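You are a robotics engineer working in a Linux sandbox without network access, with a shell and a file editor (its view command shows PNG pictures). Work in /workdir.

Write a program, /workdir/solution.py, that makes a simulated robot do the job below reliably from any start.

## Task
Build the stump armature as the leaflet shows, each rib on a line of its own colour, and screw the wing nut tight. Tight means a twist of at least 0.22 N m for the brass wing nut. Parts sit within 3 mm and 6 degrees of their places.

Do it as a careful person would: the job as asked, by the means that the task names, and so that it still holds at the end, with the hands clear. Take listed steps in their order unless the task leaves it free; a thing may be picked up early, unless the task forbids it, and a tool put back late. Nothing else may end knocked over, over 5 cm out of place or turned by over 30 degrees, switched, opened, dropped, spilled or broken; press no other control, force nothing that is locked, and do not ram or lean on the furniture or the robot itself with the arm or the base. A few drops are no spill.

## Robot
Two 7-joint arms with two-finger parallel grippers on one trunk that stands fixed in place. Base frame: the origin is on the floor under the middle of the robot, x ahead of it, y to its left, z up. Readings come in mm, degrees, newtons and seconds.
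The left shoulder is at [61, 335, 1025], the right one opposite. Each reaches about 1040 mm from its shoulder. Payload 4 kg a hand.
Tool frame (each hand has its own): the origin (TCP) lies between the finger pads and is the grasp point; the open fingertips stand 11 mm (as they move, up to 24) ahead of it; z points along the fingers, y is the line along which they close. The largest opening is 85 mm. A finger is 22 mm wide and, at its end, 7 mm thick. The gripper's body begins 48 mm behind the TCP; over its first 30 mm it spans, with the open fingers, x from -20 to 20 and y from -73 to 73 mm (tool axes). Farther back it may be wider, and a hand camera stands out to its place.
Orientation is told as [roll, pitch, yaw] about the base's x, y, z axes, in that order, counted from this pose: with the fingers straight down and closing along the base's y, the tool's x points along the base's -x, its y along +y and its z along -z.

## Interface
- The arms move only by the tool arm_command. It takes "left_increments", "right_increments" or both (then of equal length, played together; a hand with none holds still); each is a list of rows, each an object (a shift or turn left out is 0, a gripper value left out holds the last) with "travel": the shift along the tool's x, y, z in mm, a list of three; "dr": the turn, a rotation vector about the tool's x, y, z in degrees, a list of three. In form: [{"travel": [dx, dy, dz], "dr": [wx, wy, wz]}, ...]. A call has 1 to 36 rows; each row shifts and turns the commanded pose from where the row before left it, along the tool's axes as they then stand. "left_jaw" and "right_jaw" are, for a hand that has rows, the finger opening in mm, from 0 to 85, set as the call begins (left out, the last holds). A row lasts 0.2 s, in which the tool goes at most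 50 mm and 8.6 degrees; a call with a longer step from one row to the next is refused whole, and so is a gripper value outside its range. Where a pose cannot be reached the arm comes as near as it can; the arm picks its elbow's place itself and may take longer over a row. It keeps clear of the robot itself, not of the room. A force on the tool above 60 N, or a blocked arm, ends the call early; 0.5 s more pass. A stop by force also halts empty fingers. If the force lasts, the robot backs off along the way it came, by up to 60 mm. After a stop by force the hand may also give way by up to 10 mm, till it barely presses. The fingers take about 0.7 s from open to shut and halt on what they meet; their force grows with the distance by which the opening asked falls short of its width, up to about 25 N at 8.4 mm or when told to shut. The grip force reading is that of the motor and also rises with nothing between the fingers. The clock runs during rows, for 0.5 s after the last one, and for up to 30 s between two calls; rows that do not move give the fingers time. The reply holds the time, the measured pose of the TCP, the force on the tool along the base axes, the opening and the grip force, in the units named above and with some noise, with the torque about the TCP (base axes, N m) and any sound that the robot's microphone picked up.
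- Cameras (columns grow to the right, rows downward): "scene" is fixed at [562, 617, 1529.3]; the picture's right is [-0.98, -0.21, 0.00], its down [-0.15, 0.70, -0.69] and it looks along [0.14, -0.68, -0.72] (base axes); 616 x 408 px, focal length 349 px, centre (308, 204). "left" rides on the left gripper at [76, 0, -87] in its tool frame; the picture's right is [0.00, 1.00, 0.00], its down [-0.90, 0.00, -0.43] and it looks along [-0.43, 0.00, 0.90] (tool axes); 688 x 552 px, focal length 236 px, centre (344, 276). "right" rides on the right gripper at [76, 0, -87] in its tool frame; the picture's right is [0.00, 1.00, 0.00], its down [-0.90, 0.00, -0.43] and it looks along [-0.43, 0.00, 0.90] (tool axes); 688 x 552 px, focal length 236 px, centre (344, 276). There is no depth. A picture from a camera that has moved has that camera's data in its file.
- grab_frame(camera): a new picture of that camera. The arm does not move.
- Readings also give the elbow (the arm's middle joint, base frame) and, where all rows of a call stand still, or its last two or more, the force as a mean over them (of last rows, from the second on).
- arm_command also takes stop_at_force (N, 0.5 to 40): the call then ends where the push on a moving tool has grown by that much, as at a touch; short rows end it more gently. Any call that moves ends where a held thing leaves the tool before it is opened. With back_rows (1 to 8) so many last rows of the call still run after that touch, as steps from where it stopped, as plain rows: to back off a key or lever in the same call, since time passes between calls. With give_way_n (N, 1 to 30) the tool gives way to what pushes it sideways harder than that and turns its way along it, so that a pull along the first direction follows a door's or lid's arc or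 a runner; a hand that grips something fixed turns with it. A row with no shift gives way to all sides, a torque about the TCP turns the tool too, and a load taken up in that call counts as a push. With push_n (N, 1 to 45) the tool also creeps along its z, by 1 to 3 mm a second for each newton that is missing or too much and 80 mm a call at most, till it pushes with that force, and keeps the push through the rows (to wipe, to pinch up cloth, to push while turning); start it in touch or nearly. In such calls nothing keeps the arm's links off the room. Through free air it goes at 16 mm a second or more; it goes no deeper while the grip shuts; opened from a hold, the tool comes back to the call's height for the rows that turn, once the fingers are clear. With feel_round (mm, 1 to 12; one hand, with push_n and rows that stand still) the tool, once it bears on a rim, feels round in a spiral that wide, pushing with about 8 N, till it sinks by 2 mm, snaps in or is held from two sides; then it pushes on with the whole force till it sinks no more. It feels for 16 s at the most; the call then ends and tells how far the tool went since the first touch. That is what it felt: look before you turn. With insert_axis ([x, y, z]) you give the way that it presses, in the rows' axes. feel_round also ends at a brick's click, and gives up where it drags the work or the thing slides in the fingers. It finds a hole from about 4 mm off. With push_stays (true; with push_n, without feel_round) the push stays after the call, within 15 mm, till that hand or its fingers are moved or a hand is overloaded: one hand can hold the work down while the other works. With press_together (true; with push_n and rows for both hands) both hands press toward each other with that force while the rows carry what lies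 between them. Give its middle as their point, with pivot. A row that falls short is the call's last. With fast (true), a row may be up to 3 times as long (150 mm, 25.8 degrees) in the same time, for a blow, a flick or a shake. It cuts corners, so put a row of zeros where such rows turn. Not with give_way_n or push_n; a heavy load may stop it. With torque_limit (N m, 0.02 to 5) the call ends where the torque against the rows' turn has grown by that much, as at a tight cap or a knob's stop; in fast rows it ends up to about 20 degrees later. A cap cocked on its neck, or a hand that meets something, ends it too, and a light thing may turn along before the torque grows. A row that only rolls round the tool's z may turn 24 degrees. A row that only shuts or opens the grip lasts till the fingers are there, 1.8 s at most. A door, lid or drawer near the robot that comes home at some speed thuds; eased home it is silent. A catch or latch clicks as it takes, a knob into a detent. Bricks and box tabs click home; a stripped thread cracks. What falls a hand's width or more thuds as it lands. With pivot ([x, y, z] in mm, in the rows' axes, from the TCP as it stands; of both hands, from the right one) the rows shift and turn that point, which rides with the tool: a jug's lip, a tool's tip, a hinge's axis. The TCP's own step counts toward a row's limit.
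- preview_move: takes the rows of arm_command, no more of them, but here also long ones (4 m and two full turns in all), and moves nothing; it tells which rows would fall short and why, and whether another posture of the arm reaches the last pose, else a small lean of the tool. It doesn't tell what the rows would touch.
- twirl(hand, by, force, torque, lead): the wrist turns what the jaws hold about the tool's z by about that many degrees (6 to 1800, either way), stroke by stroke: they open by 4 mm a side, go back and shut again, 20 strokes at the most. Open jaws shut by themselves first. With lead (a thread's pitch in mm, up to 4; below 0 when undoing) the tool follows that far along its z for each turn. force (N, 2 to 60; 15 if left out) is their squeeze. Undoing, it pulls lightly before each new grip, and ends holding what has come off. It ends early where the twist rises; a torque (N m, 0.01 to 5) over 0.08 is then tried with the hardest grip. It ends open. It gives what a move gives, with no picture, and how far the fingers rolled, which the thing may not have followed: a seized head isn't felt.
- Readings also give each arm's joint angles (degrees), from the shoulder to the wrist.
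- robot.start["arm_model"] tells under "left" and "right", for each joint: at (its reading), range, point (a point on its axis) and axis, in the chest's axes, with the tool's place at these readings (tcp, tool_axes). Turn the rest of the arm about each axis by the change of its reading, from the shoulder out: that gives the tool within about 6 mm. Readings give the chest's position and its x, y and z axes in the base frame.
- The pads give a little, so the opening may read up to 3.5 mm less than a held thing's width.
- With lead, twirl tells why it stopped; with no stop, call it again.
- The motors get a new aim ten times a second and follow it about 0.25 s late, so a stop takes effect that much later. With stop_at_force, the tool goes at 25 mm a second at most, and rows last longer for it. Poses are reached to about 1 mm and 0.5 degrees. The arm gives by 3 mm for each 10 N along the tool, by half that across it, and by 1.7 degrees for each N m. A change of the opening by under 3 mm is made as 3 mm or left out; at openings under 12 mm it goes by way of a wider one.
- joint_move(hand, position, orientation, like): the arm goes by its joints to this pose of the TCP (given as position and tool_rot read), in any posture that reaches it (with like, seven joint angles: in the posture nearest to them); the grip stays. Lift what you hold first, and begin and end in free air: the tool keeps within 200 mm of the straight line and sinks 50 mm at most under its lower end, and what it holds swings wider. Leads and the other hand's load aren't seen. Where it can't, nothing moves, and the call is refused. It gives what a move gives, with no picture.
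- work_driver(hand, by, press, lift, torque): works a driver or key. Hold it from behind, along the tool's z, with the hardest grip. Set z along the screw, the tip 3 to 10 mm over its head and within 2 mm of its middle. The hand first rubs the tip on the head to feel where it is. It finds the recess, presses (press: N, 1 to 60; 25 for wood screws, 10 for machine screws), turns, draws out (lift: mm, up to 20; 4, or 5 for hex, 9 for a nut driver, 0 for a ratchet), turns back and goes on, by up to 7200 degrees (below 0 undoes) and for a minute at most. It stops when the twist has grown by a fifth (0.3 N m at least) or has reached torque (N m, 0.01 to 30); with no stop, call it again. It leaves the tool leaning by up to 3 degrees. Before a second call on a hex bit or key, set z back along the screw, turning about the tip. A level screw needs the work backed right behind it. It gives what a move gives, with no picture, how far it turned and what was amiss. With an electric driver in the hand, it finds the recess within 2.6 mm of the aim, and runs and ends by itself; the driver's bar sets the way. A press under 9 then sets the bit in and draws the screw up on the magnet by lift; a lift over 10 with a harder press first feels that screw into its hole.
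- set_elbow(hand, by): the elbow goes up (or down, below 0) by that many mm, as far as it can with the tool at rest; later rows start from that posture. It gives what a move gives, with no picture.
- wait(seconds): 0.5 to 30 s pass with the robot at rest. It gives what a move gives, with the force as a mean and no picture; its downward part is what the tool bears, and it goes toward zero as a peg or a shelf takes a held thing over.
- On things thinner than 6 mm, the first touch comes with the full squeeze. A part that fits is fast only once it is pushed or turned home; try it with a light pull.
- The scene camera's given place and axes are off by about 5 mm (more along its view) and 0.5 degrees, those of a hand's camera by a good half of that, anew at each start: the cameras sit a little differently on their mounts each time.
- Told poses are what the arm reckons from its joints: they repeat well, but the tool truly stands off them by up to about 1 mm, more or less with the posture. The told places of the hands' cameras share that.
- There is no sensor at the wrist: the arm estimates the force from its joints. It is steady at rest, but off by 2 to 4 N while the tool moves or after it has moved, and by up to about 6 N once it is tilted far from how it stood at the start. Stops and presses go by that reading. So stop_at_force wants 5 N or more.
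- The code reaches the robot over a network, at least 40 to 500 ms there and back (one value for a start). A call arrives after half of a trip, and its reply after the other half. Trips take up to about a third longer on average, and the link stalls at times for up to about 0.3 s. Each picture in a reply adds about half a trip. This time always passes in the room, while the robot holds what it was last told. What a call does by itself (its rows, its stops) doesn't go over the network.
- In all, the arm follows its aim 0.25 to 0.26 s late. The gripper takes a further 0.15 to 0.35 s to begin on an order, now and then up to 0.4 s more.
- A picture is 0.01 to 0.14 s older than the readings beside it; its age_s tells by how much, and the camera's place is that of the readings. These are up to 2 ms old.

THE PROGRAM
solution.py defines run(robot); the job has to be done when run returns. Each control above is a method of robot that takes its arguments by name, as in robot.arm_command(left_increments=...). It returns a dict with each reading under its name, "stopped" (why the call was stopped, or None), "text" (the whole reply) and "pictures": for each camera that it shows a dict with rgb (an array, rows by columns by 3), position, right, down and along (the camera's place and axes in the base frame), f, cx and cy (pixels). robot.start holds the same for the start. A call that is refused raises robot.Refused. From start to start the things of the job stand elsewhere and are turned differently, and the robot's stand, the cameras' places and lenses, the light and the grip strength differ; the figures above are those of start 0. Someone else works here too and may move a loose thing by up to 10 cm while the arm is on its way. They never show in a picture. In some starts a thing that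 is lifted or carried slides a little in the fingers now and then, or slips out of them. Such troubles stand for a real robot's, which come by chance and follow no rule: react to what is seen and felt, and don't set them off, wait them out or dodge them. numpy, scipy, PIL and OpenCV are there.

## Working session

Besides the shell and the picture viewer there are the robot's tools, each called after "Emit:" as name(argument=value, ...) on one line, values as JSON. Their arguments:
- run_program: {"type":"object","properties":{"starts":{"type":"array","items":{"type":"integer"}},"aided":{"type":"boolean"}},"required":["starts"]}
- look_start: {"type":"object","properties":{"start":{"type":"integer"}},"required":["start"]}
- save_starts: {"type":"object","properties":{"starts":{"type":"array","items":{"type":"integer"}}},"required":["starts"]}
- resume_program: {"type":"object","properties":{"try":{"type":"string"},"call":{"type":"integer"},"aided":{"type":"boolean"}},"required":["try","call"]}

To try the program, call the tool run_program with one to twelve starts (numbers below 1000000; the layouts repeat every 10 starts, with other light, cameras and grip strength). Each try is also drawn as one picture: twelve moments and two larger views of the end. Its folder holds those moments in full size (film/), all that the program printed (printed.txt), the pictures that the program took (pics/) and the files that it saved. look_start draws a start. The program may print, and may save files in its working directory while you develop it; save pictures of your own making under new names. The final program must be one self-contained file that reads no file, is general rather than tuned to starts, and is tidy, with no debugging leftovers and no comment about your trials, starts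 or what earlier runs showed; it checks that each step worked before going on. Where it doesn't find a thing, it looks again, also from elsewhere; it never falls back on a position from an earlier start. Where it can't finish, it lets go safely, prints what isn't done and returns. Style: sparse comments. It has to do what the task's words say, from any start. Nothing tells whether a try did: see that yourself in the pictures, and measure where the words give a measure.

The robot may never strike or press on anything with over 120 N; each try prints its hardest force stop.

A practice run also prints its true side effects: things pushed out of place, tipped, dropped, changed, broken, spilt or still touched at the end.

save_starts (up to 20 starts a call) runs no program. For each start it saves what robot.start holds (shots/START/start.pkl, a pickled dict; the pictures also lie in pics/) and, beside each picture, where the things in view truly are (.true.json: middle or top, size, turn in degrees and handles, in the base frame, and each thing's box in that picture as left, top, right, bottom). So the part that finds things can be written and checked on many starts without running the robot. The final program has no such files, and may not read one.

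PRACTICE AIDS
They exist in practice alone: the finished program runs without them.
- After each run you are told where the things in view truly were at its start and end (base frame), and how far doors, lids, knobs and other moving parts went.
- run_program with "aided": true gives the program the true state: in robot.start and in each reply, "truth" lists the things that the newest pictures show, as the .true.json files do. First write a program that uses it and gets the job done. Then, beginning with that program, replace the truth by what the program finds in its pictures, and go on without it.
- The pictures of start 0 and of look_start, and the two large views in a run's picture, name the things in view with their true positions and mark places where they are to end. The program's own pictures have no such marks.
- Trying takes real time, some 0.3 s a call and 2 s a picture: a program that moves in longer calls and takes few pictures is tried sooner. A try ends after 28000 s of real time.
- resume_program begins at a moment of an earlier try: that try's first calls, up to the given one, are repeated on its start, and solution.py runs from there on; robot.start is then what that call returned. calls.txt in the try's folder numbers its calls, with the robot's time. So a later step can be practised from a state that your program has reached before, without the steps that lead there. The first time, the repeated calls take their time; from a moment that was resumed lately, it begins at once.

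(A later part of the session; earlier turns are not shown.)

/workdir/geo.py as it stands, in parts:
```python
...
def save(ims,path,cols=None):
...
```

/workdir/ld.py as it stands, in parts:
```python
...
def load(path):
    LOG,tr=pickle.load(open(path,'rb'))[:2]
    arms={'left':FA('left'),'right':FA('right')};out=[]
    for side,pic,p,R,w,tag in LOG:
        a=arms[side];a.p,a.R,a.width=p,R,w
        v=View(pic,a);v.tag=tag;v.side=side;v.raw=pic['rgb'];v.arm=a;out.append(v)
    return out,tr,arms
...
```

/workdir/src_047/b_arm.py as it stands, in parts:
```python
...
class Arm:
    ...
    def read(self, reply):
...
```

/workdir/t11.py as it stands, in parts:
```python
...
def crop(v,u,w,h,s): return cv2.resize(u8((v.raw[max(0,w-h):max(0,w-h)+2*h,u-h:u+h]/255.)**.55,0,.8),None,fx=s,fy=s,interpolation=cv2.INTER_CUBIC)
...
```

Emit:
run_program(starts=[120,121,122,123,124,125,126,127,128,129])

```text
start 120: the program ran to its end; ended at 1151 s after 501 calls; force stops 0; side effects: none; picture: runs/049_start120/film.png
truly, at the start (base frame, mm): armature base middle [673.0, -114.0, 834.0], turned -81.0 degrees; large slotted disc middle [610.0, 103.0, 752.0], turned -88.0 degrees; spacer tube middle [706.0, 210.0, 750.0], turned -76.0 degrees; small slotted disc middle [607.0, 262.0, 752.0], turned -55.0 degrees; spacer tube middle [719.0, 265.0, 750.0], turned -106.0 degrees; small slotted disc middle [780.0, 89.0, 752.0], turned -32.0 degrees; spacer tube middle [667.0, 358.0, 750.0], turned -82.0 degrees; red root rib middle [754.0, -302.0, 811.0], turned -1.0 degrees; blue branch rib middle [749.0, -440.0, 811.0], turned -1.0 degrees; red root rib middle [753.0, -348.0, 811.0], turned -1.0 degrees; blue branch rib middle [749.0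, -486.0, 811.0], turned -1.0 degrees; red root rib middle [753.0, -394.0, 811.0], turned -1.0 degrees; blue branch rib middle [748.0, -532.0, 811.0], turned -1.0 degrees; branch stub middle [601.0, -273.0, 762.0], turned -105.0 degrees; branch stub middle [608.0, -363.0, 762.0], turned -89.0 degrees; branch stub middle [608.0, -412.0, 762.0], turned -96.0 degrees
truly, at the end (base frame, mm): armature base middle [673.0, -114.0, 834.0], turned -81.0 degrees; large slotted disc middle [673.0, -114.0, 796.0], turned -143.0 degrees; small slotted disc middle [673.0, -114.0, 884.0], turned -144.0 degrees; small slotted disc middle [673.0, -114.0, 840.0], turned -83.0 degrees; red root rib middle [615.0, -89.0, 829.0], turned 157.0 degrees; blue branch rib middle [666.0, -54.0, 829.0], turned 97.0 degrees; red root rib middle [724.0, -75.0, 829.0], turned 38.0 degrees; blue branch rib middle [625.0, -150.0, 829.0], turned -142.0 degrees; red root rib middle [681.0, -177.0, 829.0], turned -83.0 degrees; blue branch rib middle [728.0, -137.0, 829.0], turned -22.0 degrees; branch stub middle [662.0, -18.0, 843.0], turned 18.0 degrees; branch stub middle [596.0, -172.0, 843.0], turned 180.0 degrees; branch stub middle [763.0, -150.0, 843.0], turned -107.0 degrees; crown ring middle [673.0, -114.0, 903.0], turned 172.0 degrees; brass wing nut middle [673.0, -114.0, 929.0], turned -56.0 degrees; vent pin middle [651.0, 545.0, 779.0], turned -90.0 degrees

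start 121: the program ran to its end; ended at 1132 s after 532 calls; force stops 0; side effects: none; picture: runs/049_start121/film.png
truly, at the start (base frame, mm): armature base middle [655.0, -108.0, 834.0], turned -84.0 degrees; large slotted disc middle [626.0, 96.0, 752.0], turned -92.0 degrees; spacer tube middle [674.0, 215.0, 750.0], turned -106.0 degrees; small slotted disc middle [578.0, 253.0, 752.0], turned -71.0 degrees; spacer tube middle [731.0, 220.0, 750.0], turned -98.0 degrees; small slotted disc middle [770.0, 108.0, 752.0], turned -69.0 degrees; spacer tube middle [618.0, 358.0, 750.0], turned -96.0 degrees; red root rib middle [769.0, -291.0, 811.0], turned -4.0 degrees; blue branch rib middle [756.0, -429.0, 811.0], turned -4.0 degrees; red root rib middle [765.0, -337.0, 811.0], turned -4.0 degrees; blue branch rib middle [752.0, -474.0, 811.0], turned -4.0 degrees; red root rib middle [762.0, -383.0, 811.0], turned -4.0 degrees; blue branch rib middle [749.0, -520.0, 811.0], turned -4.0 degrees; branch stub middle [582.0, -258.0, 762.0], turned -97.0 degrees; branch stub middle [632.0, -302.0, 762.0], turned -120.0 degrees; branch stub middle [662.0, -403.0, 762.0], turned -64.0 degrees
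truly, at the end (base frame, mm): armature base middle [655.0, -108.0, 834.0], turned -84.0 degrees; large slotted disc middle [654.0, -108.0, 796.0], turned -144.0 degrees; small slotted disc middle [654.0, -108.0, 884.0], turned -145.0 degrees; small slotted disc middle [654.0, -108.0, 840.0], turned -144.0 degrees; red root rib middle [596.0, -83.0, 829.0], turned 158.0 degrees; blue branch rib middle [648.0, -49.0, 829.0], turned 97.0 degrees; red root rib middle [706.0, -70.0, 829.0], turned 38.0 degrees; blue branch rib middle [606.0, -144.0, 829.0], turned -143.0 degrees; red root rib middle [661.0, -171.0, 829.0], turned -83.0 degrees; blue branch rib middle [709.0, -133.0, 829.0], turned -24.0 degrees; branch stub middle [643.0, -12.0, 843.0], turned 1.0 degrees; branch stub middle [576.0, -166.0, 843.0], turned 126.0 degrees; branch stub middle [743.0, -147.0, 843.0], turned -27.0 degrees; crown ring middle [654.0, -108.0, 903.0], turned -127.0 degrees; brass wing nut middle [655.0, -108.0, 929.0], turned -60.0 degrees; rib rack middle [757.0, -404.0, 751.0], turned -94.0 degrees
Trying again: the small disc slipped out.

start 122: the program ran to its end; ended at 991 s after 448 calls; force stops 0; side effects: none; picture: runs/049_start122/film.png
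truly, at the start (base frame, mm): armature base middle [683.0, -105.0, 834.0], turned -93.0 degrees; large slotted disc middle [606.0, 95.0, 752.0], turned -86.0 degrees; spacer tube middle [836.0, 81.0, 750.0], turned -96.0 degrees; small slotted disc middle [637.0, 278.0, 752.0], turned -60.0 degrees; spacer tube middle [728.0, 255.0, 750.0], turned -90.0 degrees; small slotted disc middle [731.0, 96.0, 752.0], turned -90.0 degrees; spacer tube middle [746.0, 346.0, 750.0], turned -79.0 degrees; red root rib middle [741.0, -272.0, 811.0], turned -1.0 degrees; blue branch rib middle [735.0, -410.0, 811.0], turned -1.0 degrees; red root rib middle [740.0, -318.0, 811.0], turned -1.0 degrees; blue branch rib middle [734.0, -456.0, 811.0], turned -1.0 degrees; red root rib middle [739.0, -364.0, 811.0], turned -1.0 degrees; blue branch rib middle [732.0, -502.0, 811.0], turned -1.0 degrees; branch stub middle [634.0, -250.0, 762.0], turned -84.0 degrees; branch stub middle [560.0, -315.0, 762.0], turned -69.0 degrees; branch stub middle [563.0, -430.0, 762.0], turned -107.0 degrees
truly, at the end (base frame, mm): armature base middle [682.0, -105.0, 834.0], turned -93.0 degrees; large slotted disc middle [681.0, -105.0, 796.0], turned -153.0 degrees; small slotted disc middle [682.0, -105.0, 884.0], turned -154.0 degrees; small slotted disc middle [681.0, -105.0, 840.0], turned -153.0 degrees; red root rib middle [628.0, -71.0, 829.0], turned 148.0 degrees; blue branch rib middle [685.0, -45.0, 829.0], turned 87.0 degrees; red root rib middle [738.0, -76.0, 829.0], turned 28.0 degrees; blue branch rib middle [628.0, -133.0, 829.0], turned -152.0 degrees; red root rib middle [678.0, -168.0, 829.0], turned -92.0 degrees; blue branch rib middle [731.0, -138.0, 829.0],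 turned -34.0 degrees; branch stub middle [687.0, -8.0, 843.0], turned 2.0 degrees; branch stub middle [595.0, -150.0, 843.0], turned 179.0 degrees; branch stub middle [762.0, -159.0, 843.0], turned 9.0 degrees; crown ring middle [681.0, -105.0, 903.0], turned -116.0 degrees; brass wing nut middle [682.0, -105.0, 929.0], turned -45.0 degrees; vent pin middle [651.0, 545.0, 779.0], turned -90.0 degrees
Trying again: the wing nut was not gripped.

start 123: the program ran to its end; ended at 1109 s after 470 calls; force stops 0; side effects: none; picture: runs/049_start123/film.png
truly, at the start (base frame, mm): armature base middle [636.0, -103.0, 834.0], turned -98.0 degrees; large slotted disc middle [641.0, 105.0, 752.0], turned -90.0 degrees; spacer tube middle [728.0, 204.0, 750.0], turned -85.0 degrees; small slotted disc middle [625.0, 279.0, 752.0], turned -59.0 degrees; spacer tube middle [724.0, 247.0, 750.0], turned -88.0 degrees; small slotted disc middle [786.0, 104.0, 752.0], turned -52.0 degrees; spacer tube middle [770.0, 346.0, 750.0], turned -70.0 degrees; red root rib middle [744.0, -325.0, 811.0], turned 1.0 degrees; blue branch rib middle [744.0, -463.0, 811.0], turned 1.0 degrees; red root rib middle [745.0, -371.0, 811.0], turned 1.0 degrees; blue branch rib middle [744.0, -509.0, 811.0], turned 1.0 degrees; red root rib middle [746.0, -417.0, 811.0], turned 1.0 degrees; blue branch rib middle [745.0, -555.0, 811.0], turned 1.0 degrees; branch stub middle [632.0, -268.0, 762.0], turned -101.0 degrees; branch stub middle [582.0, -334.0, 762.0], turned -71.0 degrees; branch stub middle [647.0, -394.0, 762.0], turned -124.0 degrees
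truly, at the end (base frame, mm): armature base middle [636.0, -103.0, 834.0], turned -98.0 degrees; large slotted disc middle [636.0, -103.0, 796.0], turned -97.0 degrees; small slotted disc middle [636.0, -103.0, 884.0], turned -98.0 degrees; small slotted disc middle [636.0, -103.0, 840.0], turned -37.0 degrees; red root rib middle [585.0, -65.0, 829.0], turned 143.0 degrees; blue branch rib middle [643.0, -43.0, 829.0], turned 83.0 degrees; red root rib middle [694.0, -78.0, 829.0], turned 23.0 degrees; blue branch rib middle [580.0, -126.0, 829.0], turned -157.0 degrees; red root rib middle [628.0, -166.0, 829.0], turned -97.0 degrees; blue branch rib middle [683.0, -139.0, 829.0], turned -37.0 degrees; branch stub middle [648.0, -7.0, 843.0], turned 7.0 degrees; branch stub middle [547.0, -141.0, 843.0], turned 130.0 degrees; branch stub middle [713.0, -161.0, 843.0], turned -108.0 degrees; crown ring middle [636.0, -103.0, 903.0], turned -153.0 degrees; brass wing nut middle [636.0, -103.0, 929.0], turned -42.0 degrees; vent pin middle [651.0, 545.0, 779.0], turned -90.0 degrees
Trying again: the spacer is not where it was.
Trying again: the large disc slipped out.
Trying again: the small disc slipped out.

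start 124: the program ran to its end; ended at 1078 s after 451 calls; force stops 0; side effects: none; picture: runs/049_start124/film.png
truly, at the start (base frame, mm): armature base middle [693.0, -113.0, 834.0], turned -86.0 degrees; large slotted disc middle [575.0, 90.0, 752.0], turned -76.0 degrees; spacer tube middle [745.0, 188.0, 750.0], turned -119.0 degrees; small slotted disc middle [634.0, 242.0, 752.0], turned -47.0 degrees; spacer tube middle [777.0, 265.0, 750.0], turned -82.0 degrees; small slotted disc middle [767.0, 86.0, 752.0], turned -73.0 degrees; spacer tube middle [657.0, 341.0, 750.0], turned -92.0 degrees; red root rib middle [769.0, -278.0, 811.0], turned -7.0 degrees; blue branch rib middle [750.0, -415.0, 811.0], turned -7.0 degrees; red root rib middle [764.0, -324.0, 811.0], turned -7.0 degrees; blue branch rib middle [744.0, -460.0, 811.0], turned -7.0 degrees; red root rib middle [758.0, -369.0, 811.0], turned -7.0 degrees; blue branch rib middle [739.0, -506.0, 811.0], turned -7.0 degrees; branch stub middle [572.0, -281.0, 762.0], turned -123.0 degrees; branch stub middle [520.0, -260.0, 762.0], turned -101.0 degrees; branch stub middle [654.0, -394.0, 762.0], turned -109.0 degrees
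truly, at the end (base frame, mm): armature base middle [693.0, -113.0, 834.0], turned -86.0 degrees; large slotted disc middle [693.0, -113.0, 796.0], turned -85.0 degrees; small slotted disc middle [693.0, -113.0, 884.0], turned -86.0 degrees; small slotted disc middle [693.0, -113.0, 840.0], turned -145.0 degrees; red root rib middle [636.0, -86.0, 829.0], turned 155.0 degrees; blue branch rib middle [687.0, -53.0, 829.0], turned 95.0 degrees; red root rib middle [744.0, -77.0, 829.0], turned 35.0 degrees; blue branch rib middle [644.0, -148.0, 829.0], turned -144.0 degrees; red root rib middle [698.0, -176.0, 829.0], turned -85.0 degrees; blue branch rib middle [747.0, -138.0, 829.0], turned -24.0 degrees; branch stub middle [684.0, -17.0, 843.0], turned -3.0 degrees; branch stub middle [614.0, -169.0, 843.0], turned 165.0 degrees; branch stub middle [781.0, -153.0, 843.0], turned 11.0 degrees; crown ring middle [692.0, -113.0, 903.0], turned -119.0 degrees; brass wing nut middle [693.0, -113.0, 929.0], turned -49.0 degrees; rib rack middle [753.0, -389.0, 751.0], turned -97.0 degrees

start 125: the program ran to its end; ended at 1253 s after 565 calls; force stops 0; side effects: none; picture: runs/049_start125/film.png
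truly, at the start (base frame, mm): armature base middle [647.0, -116.0, 834.0], turned -90.0 degrees; large slotted disc middle [577.0, 93.0, 752.0], turned -77.0 degrees; spacer tube middle [842.0, 120.0, 750.0], turned -103.0 degrees; small slotted disc middle [625.0, 244.0, 752.0], turned -65.0 degrees; spacer tube middle [732.0, 201.0, 750.0], turned -104.0 degrees; small slotted disc middle [750.0, 72.0, 752.0], turned -59.0 degrees; spacer tube middle [736.0, 317.0, 750.0], turned -84.0 degrees; red root rib middle [734.0, -302.0, 811.0], turned -1.0 degrees; blue branch rib middle [728.0, -440.0, 811.0], turned -1.0 degrees; red root rib middle [733.0, -348.0, 811.0], turned -1.0 degrees; blue branch rib middle [727.0, -486.0, 811.0], turned -1.0 degrees; red root rib middle [732.0, -394.0, 811.0], turned -1.0 degrees; blue branch rib middle [726.0, -532.0, 811.0], turned -1.0 degrees; branch stub middle [556.0, -296.0, 762.0], turned -76.0 degrees; branch stub middle [635.0, -316.0, 762.0], turned -79.0 degrees; branch stub middle [535.0, -385.0, 762.0], turned -125.0 degrees
truly, at the end (base frame, mm): armature base middle [647.0, -116.0, 834.0], turned -90.0 degrees; large slotted disc middle [647.0, -116.0, 796.0], turned -150.0 degrees; small slotted disc middle [647.0, -116.0, 884.0], turned -150.0 degrees; small slotted disc middle [647.0, -116.0, 840.0], turned -90.0 degrees; red root rib middle [592.0, -85.0, 829.0], turned 151.0 degrees; blue branch rib middle [647.0, -56.0, 829.0], turned 90.0 degrees; red root rib middle [701.0, -84.0, 829.0], turned 31.0 degrees; blue branch rib middle [595.0, -146.0, 829.0], turned -149.0 degrees; red root rib middle [647.0, -179.0, 829.0], turned -89.0 degrees; blue branch rib middle [699.0, -145.0, 829.0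], turned -29.0 degrees; branch stub middle [563.0, -165.0, 843.0], turned 173.0 degrees; branch stub middle [647.0, -19.0, 843.0], turned 48.0 degrees; branch stub middle [732.0, -163.0, 843.0], turned -73.0 degrees; crown ring middle [647.0, -115.0, 903.0], turned -98.0 degrees; brass wing nut middle [647.0, -116.0, 929.0], turned -58.0 degrees; vent pin middle [651.0, 545.0, 779.0], turned -90.0 degrees
Trying again: a rib did not go into its slots.
Trying again: the blue rib is not where it was.

start 126: the program ran to its end; ended at 1001 s after 452 calls; force stops 0; side effects: none; picture: runs/049_start126/film.png
truly, at the start (base frame, mm): armature base middle [636.0, -107.0, 834.0], turned -81.0 degrees; large slotted disc middle [628.0, 97.0, 752.0], turned -94.0 degrees; spacer tube middle [708.0, 202.0, 750.0], turned -122.0 degrees; small slotted disc middle [580.0, 244.0, 752.0], turned -70.0 degrees; spacer tube middle [758.0, 195.0, 750.0], turned -77.0 degrees; small slotted disc middle [768.0, 101.0, 752.0], turned -48.0 degrees; spacer tube middle [707.0, 355.0, 750.0], turned -123.0 degrees; red root rib middle [780.0, -313.0, 811.0], turned -11.0 degrees; blue branch rib middle [751.0, -448.0, 811.0], turned -11.0 degrees; red root rib middle [771.0, -358.0, 811.0], turned -11.0 degrees; blue branch rib middle [743.0, -493.0, 811.0], turned -11.0 degrees; red root rib middle [763.0, -403.0, 811.0], turned -11.0 degrees; blue branch rib middle [734.0, -538.0, 811.0], turned -11.0 degrees; branch stub middle [566.0, -259.0, 762.0], turned -82.0 degrees; branch stub middle [542.0, -318.0, 762.0], turned -79.0 degrees; branch stub middle [606.0, -322.0, 762.0], turned -53.0 degrees
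truly, at the end (base frame, mm): armature base middle [636.0, -107.0, 834.0], turned -81.0 degrees; large slotted disc middle [636.0, -107.0, 796.0], turned -142.0 degrees; small slotted disc middle [636.0, -107.0, 884.0], turned -143.0 degrees; spacer tube middle [636.0, -107.0, 818.0], turned -106.0 degrees; small slotted disc middle [636.0, -107.0, 840.0], turned -82.0 degrees; spacer tube middle [636.0, -106.0, 862.0], turned -163.0 degrees; red root rib middle [578.0, -83.0, 829.0], turned 158.0 degrees; blue branch rib middle [628.0, -47.0, 829.0], turned 98.0 degrees; red root rib middle [687.0, -68.0, 829.0], turned 39.0 degrees; blue branch rib middle [589.0, -144.0, 829.0], turned -140.0 degrees; red root rib middle [645.0, -169.0, 829.0], turned -81.0 degrees; blue branch rib middle [692.0, -130.0, 829.0], turned -22.0 degrees; branch stub middle [623.0, -11.0, 843.0], turned 40.0 degrees; branch stub middle [726.0, -144.0, 843.0], turned -25.0 degrees; branch stub middle [561.0, -167.0, 843.0], turned -142.0 degrees; crown ring middle [636.0, -107.0, 903.0], turned -164.0 degrees

start 127: the program ran to its end; ended at 1190 s after 474 calls; force stops 0; side effects: none; picture: runs/049_start127/film.png
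truly, at the start (base frame, mm): armature base middle [661.0, -98.0, 834.0], turned -90.0 degrees; large slotted disc middle [618.0, 97.0, 752.0], turned -92.0 degrees; spacer tube middle [717.0, 202.0, 750.0], turned -108.0 degrees; small slotted disc middle [628.0, 275.0, 752.0], turned -71.0 degrees; spacer tube middle [723.0, 263.0, 750.0], turned -87.0 degrees; small slotted disc middle [804.0, 101.0, 752.0], turned -63.0 degrees; spacer tube middle [745.0, 336.0, 750.0], turned -103.0 degrees; red root rib middle [748.0, -303.0, 811.0], turned -4.0 degrees; blue branch rib middle [735.0, -440.0, 811.0], turned -4.0 degrees; red root rib middle [744.0, -349.0, 811.0], turned -4.0 degrees; blue branch rib middle [732.0, -486.0, 811.0], turned -4.0 degrees; red root rib middle [741.0, -395.0, 811.0], turned -4.0 degrees; blue branch rib middle [728.0, -532.0, 811.0], turned -4.0 degrees; branch stub middle [520.0, -269.0, 762.0], turned -118.0 degrees; branch stub middle [692.0, -238.0, 762.0], turned -92.0 degrees; branch stub middle [565.0, -383.0, 762.0], turned -91.0 degrees
truly, at the end (base frame, mm): armature base middle [656.0, -97.0, 834.0], turned -91.0 degrees; large slotted disc middle [656.0, -97.0, 796.0], turned -153.0 degrees; small slotted disc middle [656.0, -97.0, 884.0], turned -154.0 degrees; small slotted disc middle [656.0, -97.0, 840.0], turned -93.0 degrees; red root rib middle [603.0, -62.0, 829.0], turned 147.0 degrees; blue branch rib middle [659.0, -36.0, 829.0], turned 88.0 degrees; red root rib middle [713.0, -67.0, 829.0], turned 29.0 degrees; blue branch rib middle [602.0, -124.0, 829.0], turned -153.0 degrees; red root rib middle [653.0, -160.0, 829.0], turned -92.0 degrees; blue branch rib middle [706.0, -130.0, 829.0], turned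 -34.0 degrees; branch stub middle [570.0, -141.0, 843.0], turned 119.0 degrees; branch stub middle [660.0, 1.0, 843.0], turned -74.0 degrees; branch stub middle [737.0, -150.0, 843.0], turned -35.0 degrees; crown ring middle [656.0, -97.0, 903.0], turned -136.0 degrees; brass wing nut middle [656.0, -97.0, 929.0], turned -58.0 degrees; rib rack middle [736.0, -418.0, 751.0], turned -94.0 degrees
Trying again: the spacer was not gripped.

start 128: the program ran to its end; ended at 958 s after 452 calls; force stops 0; side effects: none; picture: runs/049_start128/film.png
truly, at the start (base frame, mm): armature base middle [692.0, -126.0, 834.0], turned -89.0 degrees; large slotted disc middle [581.0, 67.0, 752.0], turned -103.0 degrees; spacer tube middle [675.0, 250.0, 750.0], turned -96.0 degrees; small slotted disc middle [582.0, 232.0, 752.0], turned -68.0 degrees; spacer tube middle [738.0, 185.0, 750.0], turned -67.0 degrees; small slotted disc middle [759.0, 91.0, 752.0], turned -33.0 degrees; spacer tube middle [676.0, 354.0, 750.0], turned -124.0 degrees; red root rib middle [735.0, -304.0, 811.0], turned 3.0 degrees; blue branch rib middle [738.0, -442.0, 811.0], turned 3.0 degrees; red root rib middle [737.0, -350.0, 811.0], turned 3.0 degrees; blue branch rib middle [741.0, -488.0, 811.0], turned 3.0 degrees; red root rib middle [739.0, -396.0, 811.0], turned 3.0 degrees; blue branch rib middle [743.0, -534.0, 811.0], turned 3.0 degrees; branch stub middle [622.0, -285.0, 762.0], turned -67.0 degrees; branch stub middle [632.0, -352.0, 762.0], turned -70.0 degrees; branch stub middle [546.0, -289.0, 762.0], turned -77.0 degrees
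truly, at the end (base frame, mm): armature base middle [692.0, -126.0, 834.0], turned -89.0 degrees; large slotted disc middle [691.0, -126.0, 796.0], turned -149.0 degrees; small slotted disc middle [692.0, -126.0, 884.0], turned -151.0 degrees; small slotted disc middle [692.0, -126.0, 840.0], turned -89.0 degrees; red root rib middle [636.0, -95.0, 829.0], turned 151.0 degrees; blue branch rib middle [691.0, -65.0, 829.0], turned 91.0 degrees; red root rib middle [746.0, -93.0, 829.0], turned 31.0 degrees; blue branch rib middle [640.0, -156.0, 829.0], turned -148.0 degrees; red root rib middle [692.0, -189.0, 829.0], turned -89.0 degrees; blue branch rib middle [744.0, -154.0, 829.0], turned -28.0 degrees; branch stub middle [690.0, -29.0, 843.0], turned 32.0 degrees; branch stub middle [777.0, -172.0, 843.0], turned 29.0 degrees; branch stub middle [609.0, -176.0, 843.0], turned -172.0 degrees; crown ring middle [692.0, -125.0, 903.0], turned -146.0 degrees; brass wing nut middle [692.0, -126.0, 929.0], turned -42.0 degrees; rib rack middle [737.0, -417.0, 751.0], turned -87.0 degrees

start 129: the program ran to its end; ended at 1054 s after 487 calls; force stops 0; side effects: none; picture: runs/049_start129/film.png
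truly, at the start (base frame, mm): armature base middle [646.0, -99.0, 834.0], turned -85.0 degrees; large slotted disc middle [623.0, 102.0, 752.0], turned -93.0 degrees; spacer tube middle [731.0, 199.0, 750.0], turned -71.0 degrees; small slotted disc middle [601.0, 272.0, 752.0], turned -108.0 degrees; spacer tube middle [745.0, 247.0, 750.0], turned -76.0 degrees; small slotted disc middle [771.0, 106.0, 752.0], turned -65.0 degrees; spacer tube middle [750.0, 294.0, 750.0], turned -93.0 degrees; red root rib middle [760.0, -298.0, 811.0], turned 1.0 degrees; blue branch rib middle [759.0, -436.0, 811.0], turned 1.0 degrees; red root rib middle [761.0, -344.0, 811.0], turned 1.0 degrees; blue branch rib middle [759.0, -482.0, 811.0], turned 1.0 degrees; red root rib middle [761.0, -390.0, 811.0], turned 1.0 degrees; blue branch rib middle [760.0, -528.0, 811.0], turned 1.0 degrees; branch stub middle [540.0, -263.0, 762.0], turned -86.0 degrees; branch stub middle [639.0, -318.0, 762.0], turned -90.0 degrees; branch stub middle [631.0, -427.0, 762.0], turned -89.0 degrees
truly, at the end (base frame, mm): armature base middle [646.0, -99.0, 834.0], turned -85.0 degrees; large slotted disc middle [646.0, -99.0, 796.0], turned -146.0 degrees; small slotted disc middle [646.0, -99.0, 884.0], turned 153.0 degrees; small slotted disc middle [646.0, -99.0, 840.0], turned -86.0 degrees; red root rib middle [590.0, -71.0, 829.0], turned 153.0 degrees; blue branch rib middle [642.0, -39.0, 829.0], turned 94.0 degrees; red root rib middle [699.0, -64.0, 829.0], turned 34.0 degrees; blue branch rib middle [595.0, -133.0, 829.0], turned -147.0 degrees; red root rib middle [650.0, -163.0, 829.0], turned -87.0 degrees; blue branch rib middle [700.0, -125.0, 829.0], turned -24.0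 degrees; branch stub middle [640.0, -2.0, 843.0], turned 61.0 degrees; branch stub middle [565.0, -153.0, 843.0], turned 147.0 degrees; branch stub middle [734.0, -141.0, 843.0], turned -44.0 degrees; crown ring middle [646.0, -100.0, 903.0], turned -141.0 degrees; brass wing nut middle [646.0, -99.0, 929.0], turned -44.0 degrees; vent pin middle [651.0, 545.0, 779.0], turned -90.0 degrees
Trying again: the wing nut was not gripped.
```

View /workdir/runs/049_start126/film.png

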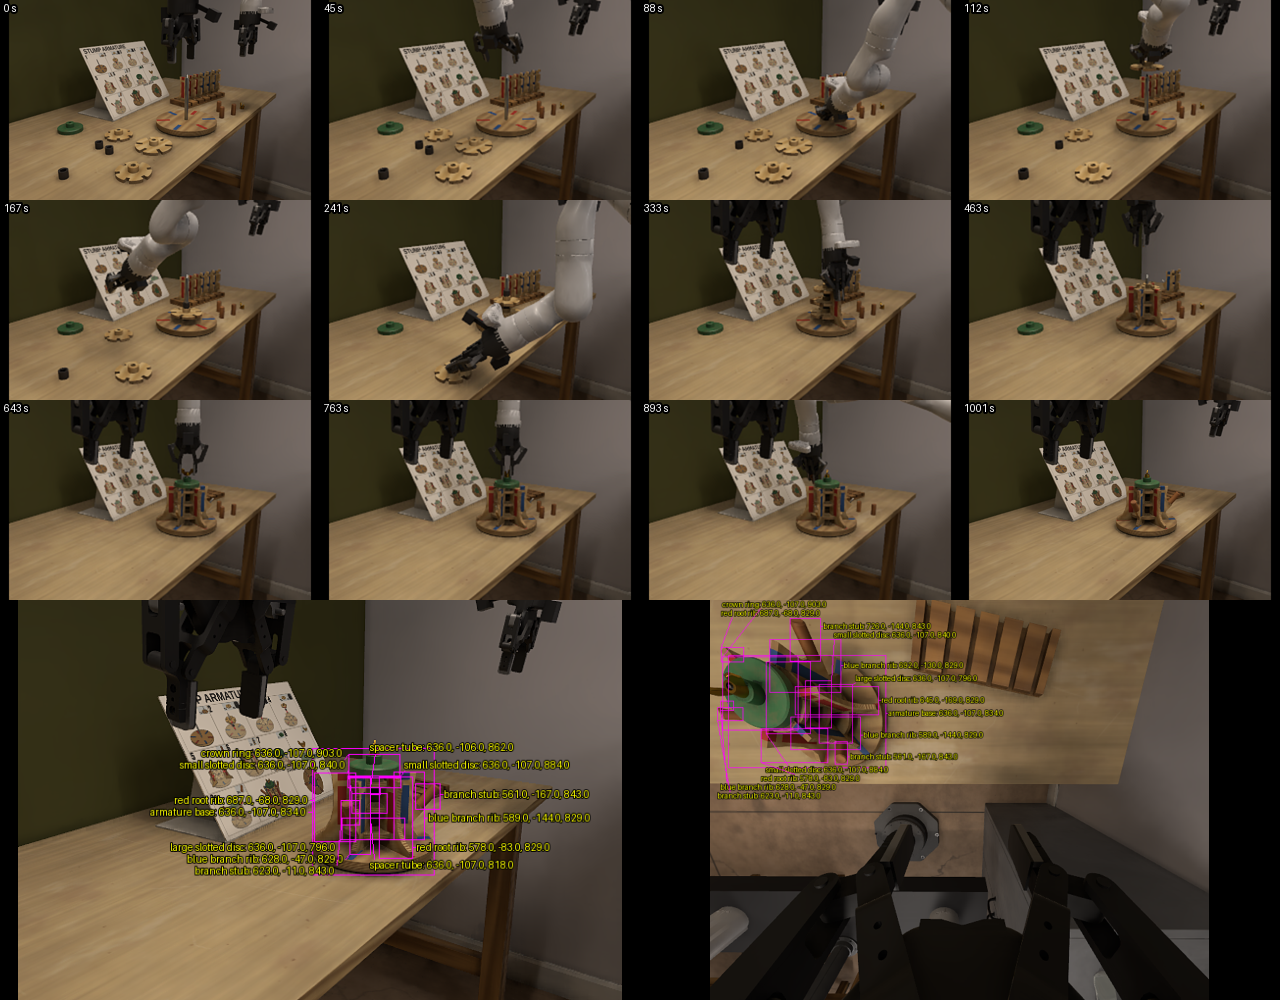

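```bash
cd /workdir && cat runs/049_start126/printed.txt; python - <<'EOF'
from PIL import Image, ImageDraw
import glob
W=Image.new('RGB',(5*400,2*400))
for k,s in enumerate(range(120,130)):
    f=sorted(glob.glob(f'runs/049_start{s}/pics/*right.png'))[-1]
    im=Image.open(f).convert('RGB').crop((224,90,464,330)).resize((400,400),Image.LANCZOS); ImageDraw.Draw(im).text((5,5),str(s),fill='yellow'); W.paste(im,(k%5*400,k//5*400))
W.save('v/a.jpg',quality=90)
EOF
```

```text
(no output)
```

View /workdir/v/a.jpg

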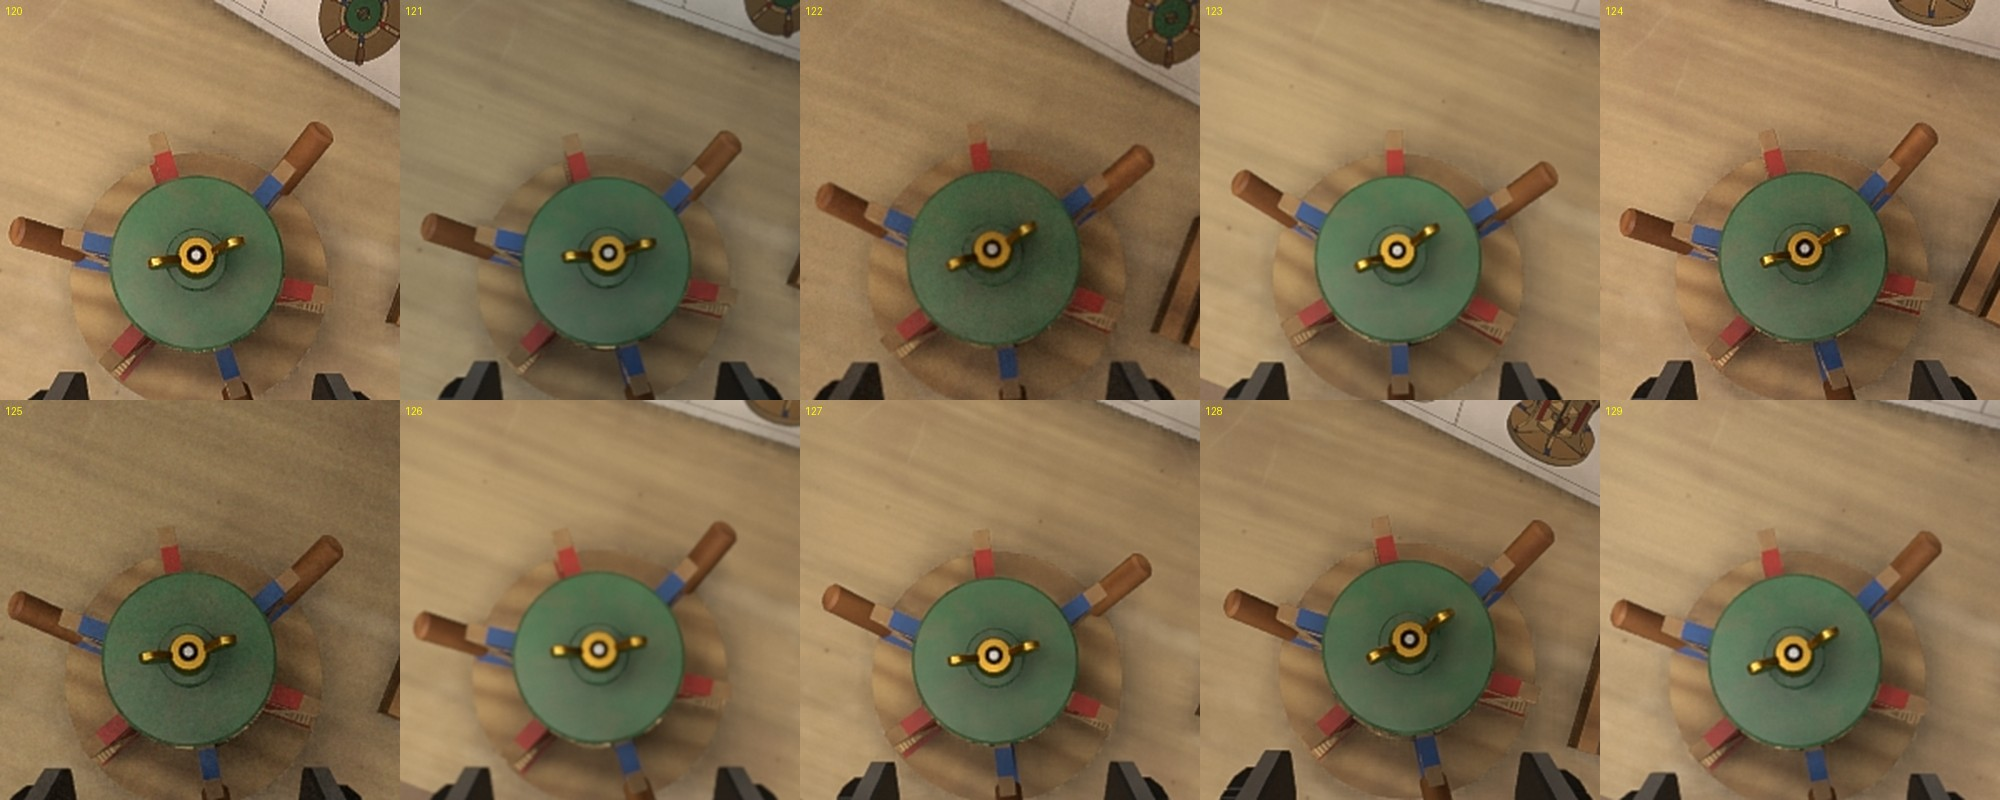

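```bash
cd /workdir && python - <<'EOF'
import pickle,glob,re,numpy as np
for d in sorted(glob.glob('runs/0[234]*_start*')):
    try: st=pickle.load(open(d+'/states.pkl','rb'))
    except Exception: continue
    if 18 not in st or 17 not in st: continue
    s=st[18]; nut=[t for t in s['built'] if t[0]=='wing nut']
    if not nut: continue
    az=lambda R:np.degrees(np.arctan2(R[1,0],R[0,0]))
    by=az(s['base'][2]); rel=az(nut[0][2])
    L=open(d+'/log.txt').read().split('\n')
    tw=[l.split()[2:5] for l in L if re.match(r'\d+ twist',l)]
    print(d[5:],'base %.0f'%by,'nut world %.0f'%((by+rel)%180-180),'rel %.0f'%((by+rel-((by+120)%120-120))%180),'z %.1f'%nut[0][1][2],[float(t[0]) for t in tw[-6:]],'idle',tw and tw[-1][1],'drag',tw and tw[-1][2])
EOF
```

```text
020_start44 base 33 nut world -51 rel 35 z 154.6 [0.17, 0.18, 0.15, 0.1, 0.32, 0.41] idle 0.19 drag -0.4
020_start45 base 35 nut world -166 rel 98 z 154.7 [0.14, 0.17, -0.01, 0.14, 0.31, 0.37] idle 0.04 drag -0.6
022_start50 base 39 nut world -80 rel 2 z 154.7 [0.21, 0.15, -0.02, 0.29, 0.29, 0.54] idle 0.02 drag -0.37
022_start51 base 36 nut world -46 rel 38 z 154.5 [0.22, 0.17, 0.16, -0.09, 0.28, 0.5] idle 0.18 drag -0.52
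022_start52 base 27 nut world -49 rel 44 z 154.8 [-0.13, -0.15, -0.05, -0.12, 0.35, 0.41] idle 0.03 drag -0.09
022_start53 base 22 nut world -67 rel 31 z 154.9 [0.28, 0.23, 0.07, 0.27, 0.39, 0.4] idle -0.03 drag -1.4
022_start55 base 29 nut world -59 rel 32 z 154.6 [0.16, 0.15, 0.03, 0.24, 0.29, 0.48] idle -0.15 drag -0.56
022_start56 base 39 nut world -43 rel 38 z 155.0 [0.23, 0.18, 0.09, 0.2, 0.26, 0.46] idle 0.04 drag -0.2
022_start57 base 30 nut world -47 rel 43 z 154.7 [0.24, 0.35, 0.54] idle -0.02 drag -0.28
022_start58 base 30 nut world -50 rel 40 z 154.6 [0.21, 0.29, 0.15, 0.06, 0.51, 0.73] idle 0.04 drag -0.92
022_start59 base 35 nut world -48 rel 37 z 154.6 [0.11, 0.1, 0.0, 0.09, 0.4, 0.54] idle -0.16 drag -0.03
023_start65 base 30 nut world -52 rel 38 z 154.8 [0.18, 0.25, 0.52] idle 0.07 drag -0.38
023_start67 base 30 nut world -55 rel 35 z 154.1 [0.1, 0.22, 0.31, 0.48] idle 0.12 drag -0.81
025_start71 base 36 nut world -53 rel 31 z 154.9 [0.1, -0.01, 0.1, 0.27, 0.4, 0.45] idle 0.11 drag -0.76
025_start72 base 15 nut world -55 rel 50 z 156.8 [0.1, 0.07, 0.27, 0.06, 0.43, 0.66] idle -0.03 drag -2.8
025_start73 base 22 nut world -40 rel 58 z 154.2 [0.22, 0.21, 0.18, 0.01, 0.3, 0.46] idle -0.02 drag -0.52
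025_start76 base 39 nut world -57 rel 24 z 155.0 [0.2, 0.29, 0.29, 0.55] idle 0.04 drag -0.55
025_start78 base 30 nut world -38 rel 52 z 155.0 [0.01, 0.13, 0.07, 0.29, 0.33, 0.59] idle 0.0 drag -0.48
026_start74 base 34 nut world -56 rel 30 z 154.9 [-0.03, -0.01, 0.07, 0.17, 0.43, 0.59] idle 0.12 drag -0.19
026_start79 base 35 nut world -42 rel 43 z 154.7 [0.04, 0.31, 0.23, -0.09, 0.27, 0.41] idle -0.09 drag -0.31
033_start77 base 25 nut world -46 rel 49 z 154.4 [0.2, 0.31, 0.25, 0.1, 0.38, 0.48] idle 0.05 drag -2.46
034_start80 base 38 nut world -47 rel 35 z 155.1 [0.19, 0.36, 0.38] idle -0.1 drag -0.86
034_start81 base 35 nut world -62 rel 23 z 154.9 [0.04, 0.21, 0.44, 0.46] idle 0.04 drag -0.86
034_start82 base 26 nut world -67 rel 27 z 154.7 [0.17, 0.23, 0.18, 0.36, 0.33] idle 0.09 drag -1.44
034_start83 base 22 nut world -49 rel 49 z 154.2 [-0.0, 0.25, 0.28, 0.46] idle 0.03 drag -0.55
034_start84 base 34 nut world -52 rel 35 z 154.9 [0.0, 0.27, 0.39] idle 0.16 drag -0.98
034_start85 base 29 nut world -59 rel 31 z 155.0 [0.26, 0.23, 0.08, 0.25, 0.36, 0.42] idle 0.1 drag -1.31
036_start70 base 38 nut world -64 rel 18 z 155.2 [0.18, 0.25, 0.18, 0.04, 0.35, 0.33] idle -0.0 drag -1.0
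036_start79 base 33 nut world -60 rel 28 z 154.4 [-0.04, 0.15, 0.05, 0.22, 0.29, 0.49] idle -0.14 drag -2.15
036_start86 base 29 nut world -43 rel 49 z 155.1 [-0.03, 0.03, 0.01, 0.23, 0.44] idle -0.03 drag -0.96
042_start90 base 39 nut world -48 rel 34 z 155.0 [0.3, 0.26, 0.1, -0.07, 0.31, 0.46] idle -0.02 drag -0.09
042_start91 base 36 nut world -52 rel 32 z 154.1 [0.14, 0.23, 0.29, 0.39] idle 0.15 drag -0.93
042_start92 base 25 nut world -74 rel 20 z 154.8 [0.3, 0.21, 0.04, 0.27, 0.38, 0.41] idle 0.19 drag -2.05
042_start93 base 23 nut world -48 rel 49 z 154.8 [-0.04, -0.02, 0.3, 0.08, 0.34, 0.37] idle 0.05 drag -0.16
```

```bash
cd /workdir && cmp solution.py final_c.py && echo same && python3 -m py_compile solution.py && echo compiles && wc -l solution.py && grep -nE "open\(|pickle|np\.load|imread|truth|imwrite|\.save\(" solution.py; echo done
```

```text
same
compiles
1754 solution.py
done
```

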